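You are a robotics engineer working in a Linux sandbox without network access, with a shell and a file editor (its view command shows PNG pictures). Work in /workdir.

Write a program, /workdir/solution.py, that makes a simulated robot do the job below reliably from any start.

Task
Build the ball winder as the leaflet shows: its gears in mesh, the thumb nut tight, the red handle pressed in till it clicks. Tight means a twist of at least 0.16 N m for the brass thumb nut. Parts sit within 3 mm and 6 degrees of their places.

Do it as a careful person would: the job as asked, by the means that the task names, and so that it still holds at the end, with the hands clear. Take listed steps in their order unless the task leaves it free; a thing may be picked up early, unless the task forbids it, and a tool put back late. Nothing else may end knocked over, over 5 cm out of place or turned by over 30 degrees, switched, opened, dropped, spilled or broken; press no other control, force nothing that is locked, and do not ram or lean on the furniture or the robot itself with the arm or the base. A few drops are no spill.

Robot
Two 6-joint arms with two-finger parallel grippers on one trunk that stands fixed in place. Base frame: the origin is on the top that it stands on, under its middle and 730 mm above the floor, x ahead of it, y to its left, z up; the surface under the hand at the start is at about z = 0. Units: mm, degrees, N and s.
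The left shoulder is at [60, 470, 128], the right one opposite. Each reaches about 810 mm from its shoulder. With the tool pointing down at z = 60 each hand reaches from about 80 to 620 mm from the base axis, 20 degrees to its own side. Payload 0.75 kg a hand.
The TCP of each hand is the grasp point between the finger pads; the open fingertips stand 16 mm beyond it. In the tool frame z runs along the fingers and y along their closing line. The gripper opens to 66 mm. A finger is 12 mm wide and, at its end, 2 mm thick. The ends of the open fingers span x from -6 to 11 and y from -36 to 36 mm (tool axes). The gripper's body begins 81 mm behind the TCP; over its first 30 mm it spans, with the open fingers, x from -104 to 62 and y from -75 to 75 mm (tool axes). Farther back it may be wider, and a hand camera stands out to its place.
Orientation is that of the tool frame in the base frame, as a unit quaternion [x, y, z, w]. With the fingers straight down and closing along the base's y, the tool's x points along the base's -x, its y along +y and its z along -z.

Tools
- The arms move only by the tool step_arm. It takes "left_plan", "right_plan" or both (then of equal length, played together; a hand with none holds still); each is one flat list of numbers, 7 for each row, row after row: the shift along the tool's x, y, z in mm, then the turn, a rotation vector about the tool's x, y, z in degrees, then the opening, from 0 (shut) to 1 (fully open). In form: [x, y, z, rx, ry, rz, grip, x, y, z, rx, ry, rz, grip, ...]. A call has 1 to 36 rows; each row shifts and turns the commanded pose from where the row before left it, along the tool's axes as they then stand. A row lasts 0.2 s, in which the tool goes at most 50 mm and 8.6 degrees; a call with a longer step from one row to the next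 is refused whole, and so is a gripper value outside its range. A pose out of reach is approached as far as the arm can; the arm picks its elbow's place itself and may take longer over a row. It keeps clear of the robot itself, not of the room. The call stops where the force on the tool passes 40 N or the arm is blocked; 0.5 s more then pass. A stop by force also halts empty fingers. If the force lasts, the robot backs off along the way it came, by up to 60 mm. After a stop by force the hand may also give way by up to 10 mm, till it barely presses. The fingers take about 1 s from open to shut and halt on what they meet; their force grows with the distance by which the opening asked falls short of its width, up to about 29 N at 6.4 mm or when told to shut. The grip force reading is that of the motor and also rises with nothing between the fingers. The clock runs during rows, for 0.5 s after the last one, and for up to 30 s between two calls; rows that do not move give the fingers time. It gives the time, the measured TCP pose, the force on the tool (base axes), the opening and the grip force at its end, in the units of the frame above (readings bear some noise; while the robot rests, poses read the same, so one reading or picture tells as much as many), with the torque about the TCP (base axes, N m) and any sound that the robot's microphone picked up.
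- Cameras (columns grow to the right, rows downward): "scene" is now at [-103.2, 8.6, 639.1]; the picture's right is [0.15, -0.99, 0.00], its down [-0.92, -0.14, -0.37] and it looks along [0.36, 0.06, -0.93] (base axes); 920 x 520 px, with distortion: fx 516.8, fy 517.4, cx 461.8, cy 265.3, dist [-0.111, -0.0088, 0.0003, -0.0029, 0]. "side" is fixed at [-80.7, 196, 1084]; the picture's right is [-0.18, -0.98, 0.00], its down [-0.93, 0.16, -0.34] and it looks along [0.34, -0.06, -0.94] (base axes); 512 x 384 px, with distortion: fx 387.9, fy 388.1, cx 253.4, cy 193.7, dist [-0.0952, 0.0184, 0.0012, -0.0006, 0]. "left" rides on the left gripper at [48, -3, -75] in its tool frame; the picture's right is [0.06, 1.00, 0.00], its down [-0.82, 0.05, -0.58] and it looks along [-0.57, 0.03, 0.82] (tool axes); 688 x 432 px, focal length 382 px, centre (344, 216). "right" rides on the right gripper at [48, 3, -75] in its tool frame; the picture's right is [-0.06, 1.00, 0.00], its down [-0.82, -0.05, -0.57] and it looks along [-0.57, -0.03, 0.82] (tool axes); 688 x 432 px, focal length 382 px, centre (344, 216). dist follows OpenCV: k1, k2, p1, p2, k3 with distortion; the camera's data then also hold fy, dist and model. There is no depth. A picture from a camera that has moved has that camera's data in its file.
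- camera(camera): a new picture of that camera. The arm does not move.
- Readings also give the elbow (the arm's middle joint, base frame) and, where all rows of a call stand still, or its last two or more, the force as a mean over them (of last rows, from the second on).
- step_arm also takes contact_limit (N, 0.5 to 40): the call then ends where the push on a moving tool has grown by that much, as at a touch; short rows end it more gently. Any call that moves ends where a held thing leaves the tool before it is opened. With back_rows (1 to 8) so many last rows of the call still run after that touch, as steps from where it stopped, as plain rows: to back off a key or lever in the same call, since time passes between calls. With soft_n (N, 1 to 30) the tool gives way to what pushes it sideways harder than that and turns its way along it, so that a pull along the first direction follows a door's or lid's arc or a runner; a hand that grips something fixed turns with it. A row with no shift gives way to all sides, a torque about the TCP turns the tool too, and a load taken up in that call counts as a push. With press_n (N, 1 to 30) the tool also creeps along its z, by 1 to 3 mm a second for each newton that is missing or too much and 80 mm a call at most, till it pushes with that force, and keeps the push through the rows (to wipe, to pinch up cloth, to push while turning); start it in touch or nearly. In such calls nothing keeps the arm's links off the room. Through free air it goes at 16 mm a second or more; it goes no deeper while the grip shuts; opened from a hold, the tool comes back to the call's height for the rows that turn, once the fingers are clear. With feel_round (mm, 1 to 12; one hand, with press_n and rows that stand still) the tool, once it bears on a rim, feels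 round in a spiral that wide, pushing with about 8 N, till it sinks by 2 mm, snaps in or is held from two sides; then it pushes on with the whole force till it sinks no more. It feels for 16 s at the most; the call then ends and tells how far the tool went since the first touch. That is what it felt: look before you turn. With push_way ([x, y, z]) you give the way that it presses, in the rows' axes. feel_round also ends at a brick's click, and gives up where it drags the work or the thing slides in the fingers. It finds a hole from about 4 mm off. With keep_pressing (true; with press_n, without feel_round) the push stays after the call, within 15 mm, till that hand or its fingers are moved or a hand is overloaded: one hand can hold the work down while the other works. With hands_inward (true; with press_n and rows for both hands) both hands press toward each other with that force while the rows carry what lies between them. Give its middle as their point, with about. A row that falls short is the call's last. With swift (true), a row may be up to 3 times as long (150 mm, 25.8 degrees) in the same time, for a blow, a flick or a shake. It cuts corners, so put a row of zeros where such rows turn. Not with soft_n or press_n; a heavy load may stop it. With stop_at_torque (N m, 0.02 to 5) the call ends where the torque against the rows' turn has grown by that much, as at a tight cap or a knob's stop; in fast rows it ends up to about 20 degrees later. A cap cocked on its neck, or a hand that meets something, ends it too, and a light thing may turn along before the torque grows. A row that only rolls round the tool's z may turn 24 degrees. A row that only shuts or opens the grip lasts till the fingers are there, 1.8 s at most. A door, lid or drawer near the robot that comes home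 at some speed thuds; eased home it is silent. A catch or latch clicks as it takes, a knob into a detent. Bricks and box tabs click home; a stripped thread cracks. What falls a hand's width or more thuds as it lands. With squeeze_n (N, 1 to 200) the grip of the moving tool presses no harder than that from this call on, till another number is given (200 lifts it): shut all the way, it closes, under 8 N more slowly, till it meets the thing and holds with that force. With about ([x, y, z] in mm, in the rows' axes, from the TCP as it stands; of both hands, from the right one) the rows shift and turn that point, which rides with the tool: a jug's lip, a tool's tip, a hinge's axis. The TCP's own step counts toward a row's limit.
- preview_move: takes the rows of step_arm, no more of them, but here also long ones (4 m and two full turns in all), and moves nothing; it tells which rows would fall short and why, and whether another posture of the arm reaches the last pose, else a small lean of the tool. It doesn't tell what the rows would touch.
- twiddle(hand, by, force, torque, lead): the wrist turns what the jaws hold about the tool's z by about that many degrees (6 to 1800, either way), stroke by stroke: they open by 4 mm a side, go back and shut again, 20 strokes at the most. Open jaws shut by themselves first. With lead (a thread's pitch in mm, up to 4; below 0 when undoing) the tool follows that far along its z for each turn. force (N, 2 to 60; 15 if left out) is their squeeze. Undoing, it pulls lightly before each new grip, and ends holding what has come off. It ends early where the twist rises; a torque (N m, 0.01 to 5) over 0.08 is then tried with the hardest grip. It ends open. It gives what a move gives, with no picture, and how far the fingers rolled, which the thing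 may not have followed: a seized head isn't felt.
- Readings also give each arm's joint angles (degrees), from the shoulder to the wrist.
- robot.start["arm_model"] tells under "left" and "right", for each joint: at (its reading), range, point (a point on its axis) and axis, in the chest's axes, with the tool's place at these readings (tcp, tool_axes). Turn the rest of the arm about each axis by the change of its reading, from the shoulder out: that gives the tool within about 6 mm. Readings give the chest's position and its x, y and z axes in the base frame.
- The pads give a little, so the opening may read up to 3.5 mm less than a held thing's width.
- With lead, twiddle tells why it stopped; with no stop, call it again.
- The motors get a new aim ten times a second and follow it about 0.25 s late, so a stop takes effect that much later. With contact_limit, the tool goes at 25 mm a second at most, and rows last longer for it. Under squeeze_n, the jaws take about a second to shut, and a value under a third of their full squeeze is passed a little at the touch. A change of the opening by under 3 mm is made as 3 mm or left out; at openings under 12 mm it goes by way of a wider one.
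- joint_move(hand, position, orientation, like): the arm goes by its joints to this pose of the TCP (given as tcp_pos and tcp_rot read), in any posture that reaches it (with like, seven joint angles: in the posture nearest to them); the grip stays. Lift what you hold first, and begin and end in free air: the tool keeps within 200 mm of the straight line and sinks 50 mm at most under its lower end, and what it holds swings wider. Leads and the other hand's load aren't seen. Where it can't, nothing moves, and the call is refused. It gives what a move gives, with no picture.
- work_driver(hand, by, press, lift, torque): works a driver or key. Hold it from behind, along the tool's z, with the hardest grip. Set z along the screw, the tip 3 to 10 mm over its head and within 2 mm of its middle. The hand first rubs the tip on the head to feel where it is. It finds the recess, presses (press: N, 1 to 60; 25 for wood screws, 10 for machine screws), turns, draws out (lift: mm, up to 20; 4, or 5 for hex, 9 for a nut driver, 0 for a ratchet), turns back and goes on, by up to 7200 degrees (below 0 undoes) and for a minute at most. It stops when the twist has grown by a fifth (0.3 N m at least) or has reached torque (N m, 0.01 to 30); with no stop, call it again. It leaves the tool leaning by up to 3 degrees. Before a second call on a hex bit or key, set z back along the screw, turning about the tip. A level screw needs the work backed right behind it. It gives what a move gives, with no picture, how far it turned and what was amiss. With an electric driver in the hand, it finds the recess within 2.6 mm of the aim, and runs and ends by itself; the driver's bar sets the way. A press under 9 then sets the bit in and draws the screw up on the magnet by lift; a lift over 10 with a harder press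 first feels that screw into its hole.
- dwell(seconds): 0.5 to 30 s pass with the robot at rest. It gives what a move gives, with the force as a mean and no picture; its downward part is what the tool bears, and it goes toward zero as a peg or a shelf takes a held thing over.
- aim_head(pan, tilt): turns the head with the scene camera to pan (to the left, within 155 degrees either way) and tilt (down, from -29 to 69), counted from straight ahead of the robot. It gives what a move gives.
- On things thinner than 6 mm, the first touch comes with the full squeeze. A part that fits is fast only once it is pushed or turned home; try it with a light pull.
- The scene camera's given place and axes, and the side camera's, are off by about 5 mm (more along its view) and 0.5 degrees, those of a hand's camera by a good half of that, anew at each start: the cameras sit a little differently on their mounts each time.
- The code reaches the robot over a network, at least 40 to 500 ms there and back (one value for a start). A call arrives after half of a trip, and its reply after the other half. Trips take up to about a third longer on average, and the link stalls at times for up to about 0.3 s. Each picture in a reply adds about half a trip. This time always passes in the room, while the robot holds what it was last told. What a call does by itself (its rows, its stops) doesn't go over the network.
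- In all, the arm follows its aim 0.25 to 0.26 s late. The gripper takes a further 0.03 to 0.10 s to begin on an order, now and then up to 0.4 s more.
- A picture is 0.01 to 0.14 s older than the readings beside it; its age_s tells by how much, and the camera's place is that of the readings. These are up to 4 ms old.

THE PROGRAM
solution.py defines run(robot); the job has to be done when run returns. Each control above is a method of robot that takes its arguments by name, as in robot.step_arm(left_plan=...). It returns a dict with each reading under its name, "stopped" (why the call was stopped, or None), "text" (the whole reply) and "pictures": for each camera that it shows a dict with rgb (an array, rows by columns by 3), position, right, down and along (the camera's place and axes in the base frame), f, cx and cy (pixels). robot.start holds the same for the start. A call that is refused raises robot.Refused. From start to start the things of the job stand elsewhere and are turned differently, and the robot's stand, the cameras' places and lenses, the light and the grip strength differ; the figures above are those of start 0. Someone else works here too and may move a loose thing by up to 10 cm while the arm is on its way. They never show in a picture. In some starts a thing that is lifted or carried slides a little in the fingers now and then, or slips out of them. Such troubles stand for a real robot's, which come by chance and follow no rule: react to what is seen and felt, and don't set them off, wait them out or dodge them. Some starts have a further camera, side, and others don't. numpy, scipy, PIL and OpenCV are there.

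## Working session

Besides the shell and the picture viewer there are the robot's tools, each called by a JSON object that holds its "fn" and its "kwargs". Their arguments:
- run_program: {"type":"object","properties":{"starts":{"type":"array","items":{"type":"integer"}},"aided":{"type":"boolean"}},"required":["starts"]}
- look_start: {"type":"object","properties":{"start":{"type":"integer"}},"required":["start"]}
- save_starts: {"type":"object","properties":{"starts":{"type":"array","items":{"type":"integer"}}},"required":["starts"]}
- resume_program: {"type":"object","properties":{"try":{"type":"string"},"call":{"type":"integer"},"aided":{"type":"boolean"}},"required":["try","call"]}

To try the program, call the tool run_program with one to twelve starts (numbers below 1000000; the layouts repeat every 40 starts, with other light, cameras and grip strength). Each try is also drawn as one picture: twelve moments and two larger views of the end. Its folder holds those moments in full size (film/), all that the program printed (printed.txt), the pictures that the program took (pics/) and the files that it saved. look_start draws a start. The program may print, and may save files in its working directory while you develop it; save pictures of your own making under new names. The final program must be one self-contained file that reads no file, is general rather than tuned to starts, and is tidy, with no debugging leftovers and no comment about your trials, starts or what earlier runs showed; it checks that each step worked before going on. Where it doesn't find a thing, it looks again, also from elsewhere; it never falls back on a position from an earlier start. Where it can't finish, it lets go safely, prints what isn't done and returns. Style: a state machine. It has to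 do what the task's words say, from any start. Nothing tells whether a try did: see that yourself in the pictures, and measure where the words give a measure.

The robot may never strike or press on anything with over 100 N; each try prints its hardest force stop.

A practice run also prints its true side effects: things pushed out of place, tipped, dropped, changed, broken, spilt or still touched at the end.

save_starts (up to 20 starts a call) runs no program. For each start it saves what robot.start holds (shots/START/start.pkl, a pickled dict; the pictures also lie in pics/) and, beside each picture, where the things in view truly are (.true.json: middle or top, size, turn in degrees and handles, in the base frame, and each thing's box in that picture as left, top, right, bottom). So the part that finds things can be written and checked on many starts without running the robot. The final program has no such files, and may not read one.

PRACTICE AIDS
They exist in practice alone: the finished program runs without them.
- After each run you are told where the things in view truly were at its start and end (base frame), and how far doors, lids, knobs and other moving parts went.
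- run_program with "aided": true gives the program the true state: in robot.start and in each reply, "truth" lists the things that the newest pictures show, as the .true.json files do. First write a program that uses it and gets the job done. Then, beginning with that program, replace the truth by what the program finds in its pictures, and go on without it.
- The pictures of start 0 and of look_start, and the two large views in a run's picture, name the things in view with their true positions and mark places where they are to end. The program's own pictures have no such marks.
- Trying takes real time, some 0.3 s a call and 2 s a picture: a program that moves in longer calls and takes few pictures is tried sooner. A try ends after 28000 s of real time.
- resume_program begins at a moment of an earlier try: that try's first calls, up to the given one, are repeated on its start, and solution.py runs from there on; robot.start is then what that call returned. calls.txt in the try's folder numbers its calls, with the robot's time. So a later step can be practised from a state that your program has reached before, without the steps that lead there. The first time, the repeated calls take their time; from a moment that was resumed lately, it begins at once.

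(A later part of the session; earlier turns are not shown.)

{"fn": "run_program", "kwargs": {"starts": [190,191,192,193,194,195,196,197,198,199,200,201]}}

```text
start 190: the program ran to its end; ended at 753 s after 415 calls; force stops 0; side effects: none; picture: runs/039_start190/film.png
truly, at the start (base frame, mm): small gear middle [253.0, -92.0, 20.0], turned 163.0 degrees; yarn spindle middle [89.0, 244.0, 67.0], turned -36.0 degrees; crank wheel middle [98.0, -192.0, 24.0], turned -90.0 degrees; yarn guide middle [250.0, 270.0, 63.0], turned -90.0 degrees; brass thumb nut middle [251.0, -166.0, 16.0], turned -101.0 degrees; crank handle middle [277.0, 161.0, 17.0], turned -102.0 degrees; ball winder leaflet middle [468.0, 275.0, 133.0], turned -96.0 degrees
truly, at the end (base frame, mm): small gear middle [146.0, 25.0, 50.0], turned 169.0 degrees; yarn spindle middle [146.0, 68.0, 96.0], turned -6.0 degrees; crank wheel middle [146.0, -51.0, 54.0], turned -132.0 degrees; yarn guide middle [146.0, 143.0, 73.0], turned -92.0 degrees; brass thumb nut middle [146.0, -52.0, 77.0], turned -116.0 degrees; crank handle middle [122.0, -79.0, 76.0], turned 15.0 degrees; ball winder leaflet middle [468.0, 275.0, 133.0], turned -96.0 degrees
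Setback: the small gear does not go down its post.
Setback: the yarn guide is not in its seat.
The ball winder is built.

start 191: the program ran to its end; ended at 630 s after 298 calls; force stops 0; side effects: none; picture: runs/039_start191/film.png
truly, at the start (base frame, mm): small gear middle [304.0, 141.0, 20.0], turned -164.0 degrees; yarn spindle middle [81.0, 214.0, 67.0], turned -109.0 degrees; crank wheel middle [150.0, -255.0, 24.0], turned -90.0 degrees; yarn guide middle [250.0, 220.0, 63.0], turned -90.0 degrees; brass thumb nut middle [284.0, -184.0, 16.0], turned 54.0 degrees; crank handle middle [304.0, -26.0, 15.0], turned 74.0 degrees; winder project board middle [190.0, -30.0, 14.0], turned -90.0 degrees; ball winder base middle [145.0, -25.0, 49.0], turned -90.0 degrees; ball winder leaflet middle [483.0, 203.0, 133.0], turned -82.0 degrees; red jumper middle [466.0, -157.0, 24.0], its own corners (two of the hem, then the upper outer ends) [[479.0, -61.0, 5.0], [554.0, -243.0, 3.0], [491.0, -200.0, 8.0], [411.0, -163.0, 3.0]], the middle of its top edge [532.0, -133.0, 1.0], 20% lying open
truly, at the end (base frame, mm): small gear middle [145.0, -22.0, 50.0], turned -62.0 degrees; yarn spindle middle [144.0, 20.0, 96.0], turned -71.0 degrees; crank wheel middle [145.0, -99.0, 54.0], turned -122.0 degrees; yarn guide middle [145.0, 95.0, 73.0], turned -94.0 degrees; brass thumb nut middle [144.0, -99.0, 77.0], turned 62.0 degrees; crank handle middle [125.0, -131.0, 76.0], turned -1.0 degrees; ball winder leaflet middle [483.0, 203.0, 133.0], turned -82.0 degrees; red jumper middle [466.0, -157.0, 24.0], its own corners (two of the hem, then the upper outer ends) [[479.0, -61.0, 5.0], [554.0, -243.0, 3.0], [491.0, -200.0, 8.0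], [411.0, -163.0, 3.0]], the middle of its top edge [532.0, -133.0, 1.0], 20% lying open
The ball winder is built.

start 192: the program ran to its end; ended at 632 s after 344 calls; force stops 0; side effects: none; picture: runs/039_start192/film.png
truly, at the start (base frame, mm): small gear middle [310.0, 132.0, 19.0], turned -11.0 degrees; yarn spindle middle [122.0, 297.0, 67.0], turned 47.0 degrees; crank wheel middle [70.0, -191.0, 23.0], turned 90.0 degrees; yarn guide middle [250.0, 270.0, 63.0], turned -90.0 degrees; brass thumb nut middle [239.0, 113.0, 16.0], turned -90.0 degrees; crank handle middle [222.0, 210.0, 17.0], turned 171.0 degrees; red jumper middle [466.0, -107.0, 24.0], its own corners (two of the hem, then the upper outer ends) [[479.0, -11.0, 5.0], [554.0, -193.0, 3.0], [491.0, -150.0, 8.0], [411.0, -112.0, 3.0]], the middle of its top edge [532.0, -83.0, 1.0], 20% lying open; ball winder leaflet middle [505.0, 233.0, 133.0], turned -103.0 degrees; winder project board middle [190.0, 20.0, 14.0], turned -90.0 degrees; ball winder base middle [145.0, 25.0, 49.0], turned -90.0 degrees
truly, at the end (base frame, mm): small gear middle [145.0, 29.0, 50.0], turned 130.0 degrees; yarn spindle middle [146.0, 72.0, 96.0], turned 83.0 degrees; crank wheel middle [145.0, -48.0, 54.0], turned 29.0 degrees; yarn guide middle [146.0, 147.0, 73.0], turned -89.0 degrees; brass thumb nut middle [145.0, -48.0, 77.0], turned -90.0 degrees; crank handle middle [177.0, -30.0, 76.0], turned 106.0 degrees; ball winder leaflet middle [505.0, 233.0, 133.0], turned -103.0 degrees
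The ball winder is built.

start 193: the program ran to its end; ended at 608 s after 304 calls; force stops 0; side effects: none; picture: runs/039_start193/film.png
truly, at the start (base frame, mm): small gear middle [300.0, 104.0, 20.0], turned 34.0 degrees; yarn spindle middle [167.0, 308.0, 67.0], turned 26.0 degrees; crank wheel middle [175.0, -214.0, 24.0], turned 151.0 degrees; yarn guide middle [250.0, 270.0, 63.0], turned -90.0 degrees; brass thumb nut middle [297.0, -130.0, 16.0], turned -2.0 degrees; crank handle middle [273.0, 195.0, 17.0], turned -116.0 degrees; ball winder leaflet middle [495.0, 240.0, 133.0], turned -95.0 degrees; winder project board middle [190.0, 20.0, 14.0], turned -90.0 degrees; ball winder base middle [145.0, 25.0, 49.0], turned -90.0 degrees; red jumper middle [466.0, -107.0, 24.0], its own corners (two of the hem, then the upper outer ends) [[479.0, -11.0, 5.0], [554.0, -193.0, 3.0], [491.0, -150.0, 8.0], [411.0, -113.0, 3.0]], the middle of its top edge [532.0, -83.0, 1.0], 20% lying open
truly, at the end (base frame, mm): small gear middle [143.0, 26.0, 50.0], turned 75.0 degrees; yarn spindle middle [144.0, 69.0, 96.0], turned 23.0 degrees; crank wheel middle [142.0, -51.0, 54.0], turned 114.0 degrees; yarn guide middle [145.0, 143.0, 73.0], turned -91.0 degrees; brass thumb nut middle [142.0, -51.0, 77.0], turned -23.0 degrees; crank handle middle [127.0, -17.0, 76.0], turned 38.0 degrees; ball winder leaflet middle [495.0, 240.0, 133.0], turned -95.0 degrees
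The ball winder is built.

start 194: the program ran to its end; ended at 530 s after 308 calls; force stops 0; side effects: none; picture: runs/039_start194/film.png
truly, at the start (base frame, mm): small gear middle [135.0, 220.0, 20.0], turned 165.0 degrees; yarn spindle middle [93.0, 317.0, 67.0], turned 8.0 degrees; crank wheel middle [83.0, -209.0, 24.0], turned 23.0 degrees; yarn guide middle [250.0, 270.0, 63.0], turned -90.0 degrees; brass thumb nut middle [262.0, -44.0, 16.0], turned 94.0 degrees; crank handle middle [289.0, 212.0, 17.0], turned 56.0 degrees; ball winder leaflet middle [461.0, 235.0, 133.0], turned -96.0 degrees; red jumper middle [466.0, -107.0, 24.0], its own corners (two of the hem, then the upper outer ends) [[479.0, -11.0, 5.0], [554.0, -193.0, 3.0], [491.0, -150.0, 8.0], [411.0, -112.0, 3.0]], the middle of its top edge [532.0, -83.0, 1.0], 20% lying open; winder project board middle [190.0, 20.0, 14.0], turned -90.0 degrees; ball winder base middle [145.0, 25.0, 49.0], turned -90.0 degrees
truly, at the end (base frame, mm): small gear middle [144.0, 28.0, 50.0], turned -172.0 degrees; yarn spindle middle [144.0, 71.0, 96.0], turned 47.0 degrees; crank wheel middle [144.0, -49.0, 54.0], turned -35.0 degrees; yarn guide middle [144.0, 146.0, 73.0], turned -90.0 degrees; brass thumb nut middle [144.0, -49.0, 77.0], turned 74.0 degrees; crank handle middle [174.0, -70.0, 76.0], turned 11.0 degrees; ball winder leaflet middle [461.0, 235.0, 133.0], turned -96.0 degrees
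The ball winder is built.

start 195: the program ran to its end; ended at 614 s after 333 calls; force stops 0; side effects: none; picture: runs/039_start195/film.png
truly, at the start (base frame, mm): small gear middle [265.0, 118.0, 20.0], turned -10.0 degrees; yarn spindle middle [119.0, 240.0, 67.0], turned -47.0 degrees; crank wheel middle [107.0, -216.0, 24.0], turned -149.0 degrees; yarn guide middle [250.0, 270.0, 63.0], turned -90.0 degrees; brass thumb nut middle [294.0, 216.0, 16.0], turned -134.0 degrees; crank handle middle [204.0, 240.0, 17.0], turned -105.0 degrees; ball winder leaflet middle [460.0, 317.0, 133.0], turned -89.0 degrees; red jumper middle [466.0, -107.0, 24.0], its own corners (two of the hem, then the upper outer ends) [[479.0, -11.0, 5.0], [554.0, -193.0, 3.0], [491.0, -150.0, 8.0], [411.0, -112.0, 3.0]], the middle of its top edge [532.0, -83.0, 1.0], 20% lying open; winder project board middle [190.0, 20.0, 14.0], turned -90.0 degrees; ball winder base middle [145.0, 25.0, 49.0], turned -90.0 degrees
truly, at the end (base frame, mm): small gear middle [144.0, 30.0, 50.0], turned 4.0 degrees; yarn spindle middle [145.0, 72.0, 96.0], turned -25.0 degrees; crank wheel middle [144.0, -48.0, 54.0], turned 149.0 degrees; yarn guide middle [145.0, 147.0, 73.0], turned -90.0 degrees; brass thumb nut middle [144.0, -47.0, 77.0], turned 10.0 degrees; crank handle middle [112.0, -29.0, 76.0], turned 163.0 degrees; ball winder leaflet middle [460.0, 317.0, 133.0], turned -89.0 degrees
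The ball winder is built.

start 196: the program ran to its end; ended at 587 s after 315 calls; force stops 0; side effects: none; picture: runs/039_start196/film.png
truly, at the start (base frame, mm): small gear middle [286.0, 154.0, 20.0], turned -92.0 degrees; yarn spindle middle [124.0, 279.0, 67.0], turned -172.0 degrees; crank wheel middle [163.0, -208.0, 24.0], turned 37.0 degrees; yarn guide middle [250.0, 270.0, 63.0], turned -90.0 degrees; brass thumb nut middle [315.0, 22.0, 9.0], turned 2.0 degrees; crank handle middle [130.0, 193.0, 17.0], turned 167.0 degrees; ball winder leaflet middle [463.0, 315.0, 133.0], turned -84.0 degrees; red jumper middle [466.0, -107.0, 24.0], its own corners (two of the hem, then the upper outer ends) [[479.0, -11.0, 5.0], [554.0, -193.0, 3.0], [491.0, -150.0, 8.0], [411.0, -113.0, 3.0]], the middle of its top edge [532.0, -83.0, 1.0], 20% lying open; winder project board middle [190.0, 20.0, 14.0], turned -90.0 degrees; ball winder base middle [145.0, 25.0, 49.0], turned -90.0 degrees
truly, at the end (base frame, mm): small gear middle [145.0, 27.0, 50.0], turned -81.0 degrees; yarn spindle middle [145.0, 70.0, 96.0], turned -153.0 degrees; crank wheel middle [144.0, -50.0, 54.0], turned 18.0 degrees; yarn guide middle [145.0, 145.0, 73.0], turned -88.0 degrees; brass thumb nut middle [144.0, -50.0, 77.0], turned -123.0 degrees; crank handle middle [179.0, -39.0, 76.0], turned 11.0 degrees; ball winder leaflet middle [463.0, 315.0, 133.0], turned -84.0 degrees
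The ball winder is built.

start 197: the program ran to its end; ended at 586 s after 316 calls; force stops 0; side effects: none; picture: runs/039_start197/film.png
truly, at the start (base frame, mm): small gear middle [311.0, -157.0, 19.0], turned -130.0 degrees; yarn spindle middle [144.0, 299.0, 67.0], turned 141.0 degrees; crank wheel middle [150.0, -205.0, 24.0], turned -90.0 degrees; yarn guide middle [250.0, 270.0, 63.0], turned -90.0 degrees; brass thumb nut middle [290.0, -29.0, 16.0], turned 130.0 degrees; crank handle middle [149.0, 213.0, 17.0], turned -91.0 degrees; winder project board middle [190.0, 20.0, 14.0], turned -90.0 degrees; ball winder base middle [145.0, 25.0, 49.0], turned -90.0 degrees; red jumper middle [466.0, -107.0, 24.0], its own corners (two of the hem, then the upper outer ends) [[479.0, -11.0, 5.0], [554.0, -193.0, 3.0], [491.0, -150.0, 8.0], [411.0, -113.0, 3.0]], the middle of its top edge [532.0, -83.0, 1.0], 20% lying open; ball winder leaflet middle [471.0, 255.0, 133.0], turned -91.0 degrees
truly, at the end (base frame, mm): small gear middle [145.0, 30.0, 50.0], turned 35.0 degrees; yarn spindle middle [146.0, 72.0, 96.0], turned 144.0 degrees; crank wheel middle [145.0, -48.0, 54.0], turned -117.0 degrees; yarn guide middle [146.0, 147.0, 73.0], turned -89.0 degrees; brass thumb nut middle [145.0, -48.0, 77.0], turned 115.0 degrees; crank handle middle [129.0, -81.0, 76.0], turned 58.0 degrees; ball winder leaflet middle [471.0, 255.0, 133.0], turned -91.0 degrees
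The ball winder is built.

start 198: the program ran to its end; ended at 567 s after 319 calls; force stops 0; side effects: none; picture: runs/039_start198/film.png
truly, at the start (base frame, mm): small gear middle [299.0, 64.0, 20.0], turned -117.0 degrees; yarn spindle middle [123.0, 212.0, 67.0], turned -11.0 degrees; crank wheel middle [150.0, -255.0, 24.0], turned -90.0 degrees; yarn guide middle [250.0, 220.0, 63.0], turned -90.0 degrees; brass thumb nut middle [288.0, -32.0, 16.0], turned 130.0 degrees; crank handle middle [205.0, 211.0, 17.0], turned -93.0 degrees; ball winder leaflet middle [508.0, 208.0, 133.0], turned -81.0 degrees; winder project board middle [190.0, -30.0, 14.0], turned -90.0 degrees; ball winder base middle [145.0, -25.0, 49.0], turned -90.0 degrees; red jumper middle [466.0, -157.0, 24.0], its own corners (two of the hem, then the upper outer ends) [[479.0, -61.0, 5.0], [554.0, -243.0, 3.0], [491.0, -200.0, 8.0], [411.0, -162.0, 3.0]], the middle of its top edge [532.0, -133.0, 1.0], 20% lying open
truly, at the end (base frame, mm): small gear middle [144.0, -23.0, 50.0], turned -96.0 degrees; yarn spindle middle [144.0, 19.0, 96.0], turned 9.0 degrees; crank wheel middle [144.0, -100.0, 54.0], turned -118.0 degrees; yarn guide middle [145.0, 94.0, 73.0], turned -91.0 degrees; brass thumb nut middle [144.0, -101.0, 77.0], turned 119.0 degrees; crank handle middle [126.0, -133.0, 76.0], turned 114.0 degrees; ball winder leaflet middle [508.0, 208.0, 133.0], turned -81.0 degrees; red jumper middle [466.0, -157.0, 24.0], its own corners (two of the hem, then the upper outer ends) [[479.0, -61.0, 5.0], [554.0, -243.0, 3.0], [491.0, -200.0, 8.0], [411.0, -162.0, 3.0]], the middle of its top edge [532.0, -133.0, 1.0], 20% lying open
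The ball winder is built.

start 199: the program ran to its end; ended at 683 s after 325 calls; force stops 0; side effects: none; picture: runs/039_start199/film.png
truly, at the start (base frame, mm): small gear middle [266.0, -148.0, 20.0], turned -33.0 degrees; yarn spindle middle [97.0, 307.0, 67.0], turned -10.0 degrees; crank wheel middle [76.0, -218.0, 24.0], turned 123.0 degrees; yarn guide middle [250.0, 270.0, 63.0], turned -90.0 degrees; brass thumb nut middle [315.0, 36.0, 9.0], turned -119.0 degrees; crank handle middle [308.0, 170.0, 15.0], turned 48.0 degrees; ball winder leaflet middle [486.0, 266.0, 133.0], turned -95.0 degrees; red jumper middle [466.0, -107.0, 24.0], its own corners (two of the hem, then the upper outer ends) [[479.0, -11.0, 5.0], [554.0, -193.0, 3.0], [491.0, -150.0, 8.0], [411.0, -112.0, 3.0]], the middle of its top edge [532.0, -83.0, 1.0], 20% lying open
truly, at the end (base frame, mm): small gear middle [145.0, 29.0, 50.0], turned -48.0 degrees; yarn spindle middle [145.0, 71.0, 96.0], turned 10.0 degrees; crank wheel middle [145.0, -49.0, 54.0], turned 66.0 degrees; yarn guide middle [145.0, 146.0, 73.0], turned -90.0 degrees; brass thumb nut middle [145.0, -48.0, 77.0], turned 125.0 degrees; crank handle middle [160.0, -15.0, 76.0], turned 117.0 degrees; ball winder leaflet middle [486.0, 266.0, 133.0], turned -95.0 degrees
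The ball winder is built.

start 200: the program ran to its end; ended at 598 s after 308 calls; force stops 0; side effects: none; picture: runs/039_start200/film.png
truly, at the start (base frame, mm): small gear middle [258.0, -145.0, 20.0], turned 78.0 degrees; yarn spindle middle [124.0, 282.0, 67.0], turned 71.0 degrees; crank wheel middle [150.0, -205.0, 24.0], turned -90.0 degrees; yarn guide middle [250.0, 270.0, 63.0], turned -90.0 degrees; brass thumb nut middle [234.0, -64.0, 16.0], turned -77.0 degrees; crank handle middle [203.0, 212.0, 17.0], turned 112.0 degrees; ball winder leaflet middle [460.0, 300.0, 133.0], turned -90.0 degrees; red jumper middle [466.0, -107.0, 24.0], its own corners (two of the hem, then the upper outer ends) [[479.0, -11.0, 5.0], [554.0, -193.0, 3.0], [491.0, -150.0, 8.0], [411.0, -113.0, 3.0]], the middle of its top edge [532.0, -83.0, 1.0], 20% lying open
truly, at the end (base frame, mm): small gear middle [146.0, 28.0, 50.0], turned 175.0 degrees; yarn spindle middle [146.0, 70.0, 96.0], turned 96.0 degrees; crank wheel middle [146.0, -49.0, 54.0], turned -124.0 degrees; yarn guide middle [146.0, 145.0, 73.0], turned -90.0 degrees; brass thumb nut middle [145.0, -49.0, 77.0], turned -56.0 degrees; crank handle middle [125.0, -80.0, 76.0], turned 64.0 degrees; ball winder leaflet middle [460.0, 300.0, 133.0], turned -90.0 degrees
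The ball winder is built.

start 201: the program ran to its end; ended at 589 s after 321 calls; force stops 0; side effects: none; picture: runs/039_start201/film.png
truly, at the start (base frame, mm): small gear middle [304.0, 139.0, 20.0], turned 75.0 degrees; yarn spindle middle [95.0, 272.0, 67.0], turned 62.0 degrees; crank wheel middle [268.0, -224.0, 24.0], turned -1.0 degrees; yarn guide middle [250.0, 270.0, 63.0], turned -90.0 degrees; brass thumb nut middle [101.0, -180.0, 16.0], turned 133.0 degrees; crank handle middle [243.0, -42.0, 17.0], turned -115.0 degrees; winder project board middle [190.0, 20.0, 14.0], turned -90.0 degrees; ball winder base middle [145.0, 25.0, 49.0], turned -90.0 degrees; ball winder leaflet middle [482.0, 290.0, 133.0], turned -86.0 degrees; red jumper middle [466.0, -107.0, 24.0], its own corners (two of the hem, then the upper outer ends) [[479.0, -11.0, 5.0], [554.0, -193.0, 3.0], [491.0, -150.0, 8.0], [411.0, -112.0, 3.0]], the middle of its top edge [532.0, -83.0, 1.0], 20% lying open
truly, at the end (base frame, mm): small gear middle [143.0, 26.0, 50.0], turned 171.0 degrees; yarn spindle middle [144.0, 68.0, 96.0], turned 98.0 degrees; crank wheel middle [141.0, -52.0, 54.0], turned -4.0 degrees; yarn guide middle [145.0, 143.0, 73.0], turned -89.0 degrees; brass thumb nut middle [142.0, -52.0, 77.0], turned -30.0 degrees; crank handle middle [178.0, -54.0, 76.0], turned 35.0 degrees; ball winder leaflet middle [482.0, 290.0, 133.0], turned -86.0 degrees
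The ball winder is built.
```

```bash
cd /workdir && cmp solution.py dev/solution_039.py && echo "solution.py = tested build" && ls runs/039_start190 runs/039_start190/film && ls runs/039_start190/pics | wc -l && grep -L "winder is built" runs/039_start*/printed.txt; grep -l "Not sure\|Not done" runs/039_start*/printed.txt; head -5 runs/039_start190/calls.txt | cut -c1-200; grep -n "#" solution.py | grep -v "# --" | cut -c1-170
```

```text
solution.py = tested build
runs/039_start190:
calls.txt
film
film.png
pics
printed.txt
solution.py

runs/039_start190/film:
00_0s.png
01_32s.png
02_70s.png
03_102s.png
04_147s.png
05_212s.png
06_279s.png
07_388s.png
08_535s.png
09_603s.png
10_705s.png
11_753s.png
190
1 0.1 s camera
2 0.4 s camera
3 3.2 s step_arm
4 5.7 s step_arm
5 7.1 s aim_head
102:# An outline is an array with a row for each sample of an edge: its point, its
103:# direction, the way out of the face, and the face's colour against what is
104:# beside it (all zero: any contrast will do).
276:# The support is the share of the edges that fit, the count their number, the evidence what they tell about x.
379:# Behind the board stand the leaflet, leaning back, and other people's things.
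510:# Tests on the log ratios red/green and green/blue and the log brightness, against the mat's.
520:# Tilts in which a part comes to rest: as it is laid out, leaning on an edge, and after a tumble.
530:# The quality is the share of a thing's edges that show where they should; the count is their number.
533:# Shifts, turns and spins from which a fit is begun again.
798:    elif part is not GUIDE or last is None:  # Shadows look much like the dark guide.
1309:# The fingers close on a part at height z of its axis, which then lies at (x, 0, depth) in the tool's frame.
1310:# The hand leans on a peg so that its camera sees the peg's foot.
1320:# How much wider than a part the fingers come down, how far off its middle, and the cost of that.
1322:# The cost of setting a part down on the way, to take it anew.
1325:# Where a part's foot ends, and how far above that it first meets its post or hole.
1423:    # The camera finds more of the kit's edges when it looks away from the robot.
1583:# The turns at which a gear is tried, which together span more than one of its teeth.
1586:# The pushes on a held peg, each with the height over its seat below which no harder one follows.
1588:# Where a part's foot may truly be, round the place at which it seems to be.
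1818:        # The guide's plain shaft shows less well in the fingers than it did before they closed.
```

View /workdir/runs/039_start190/film.png

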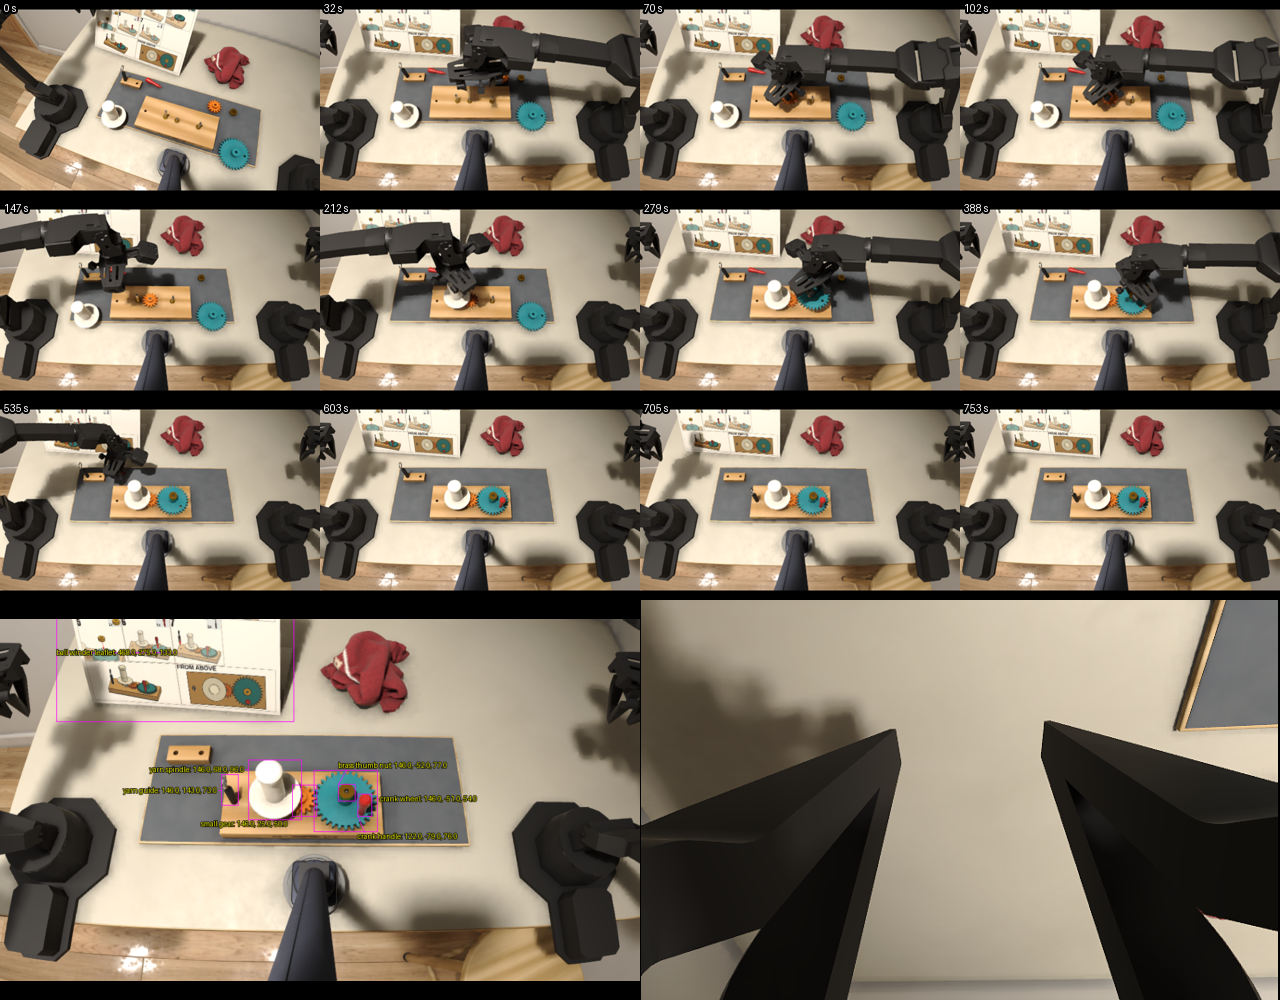

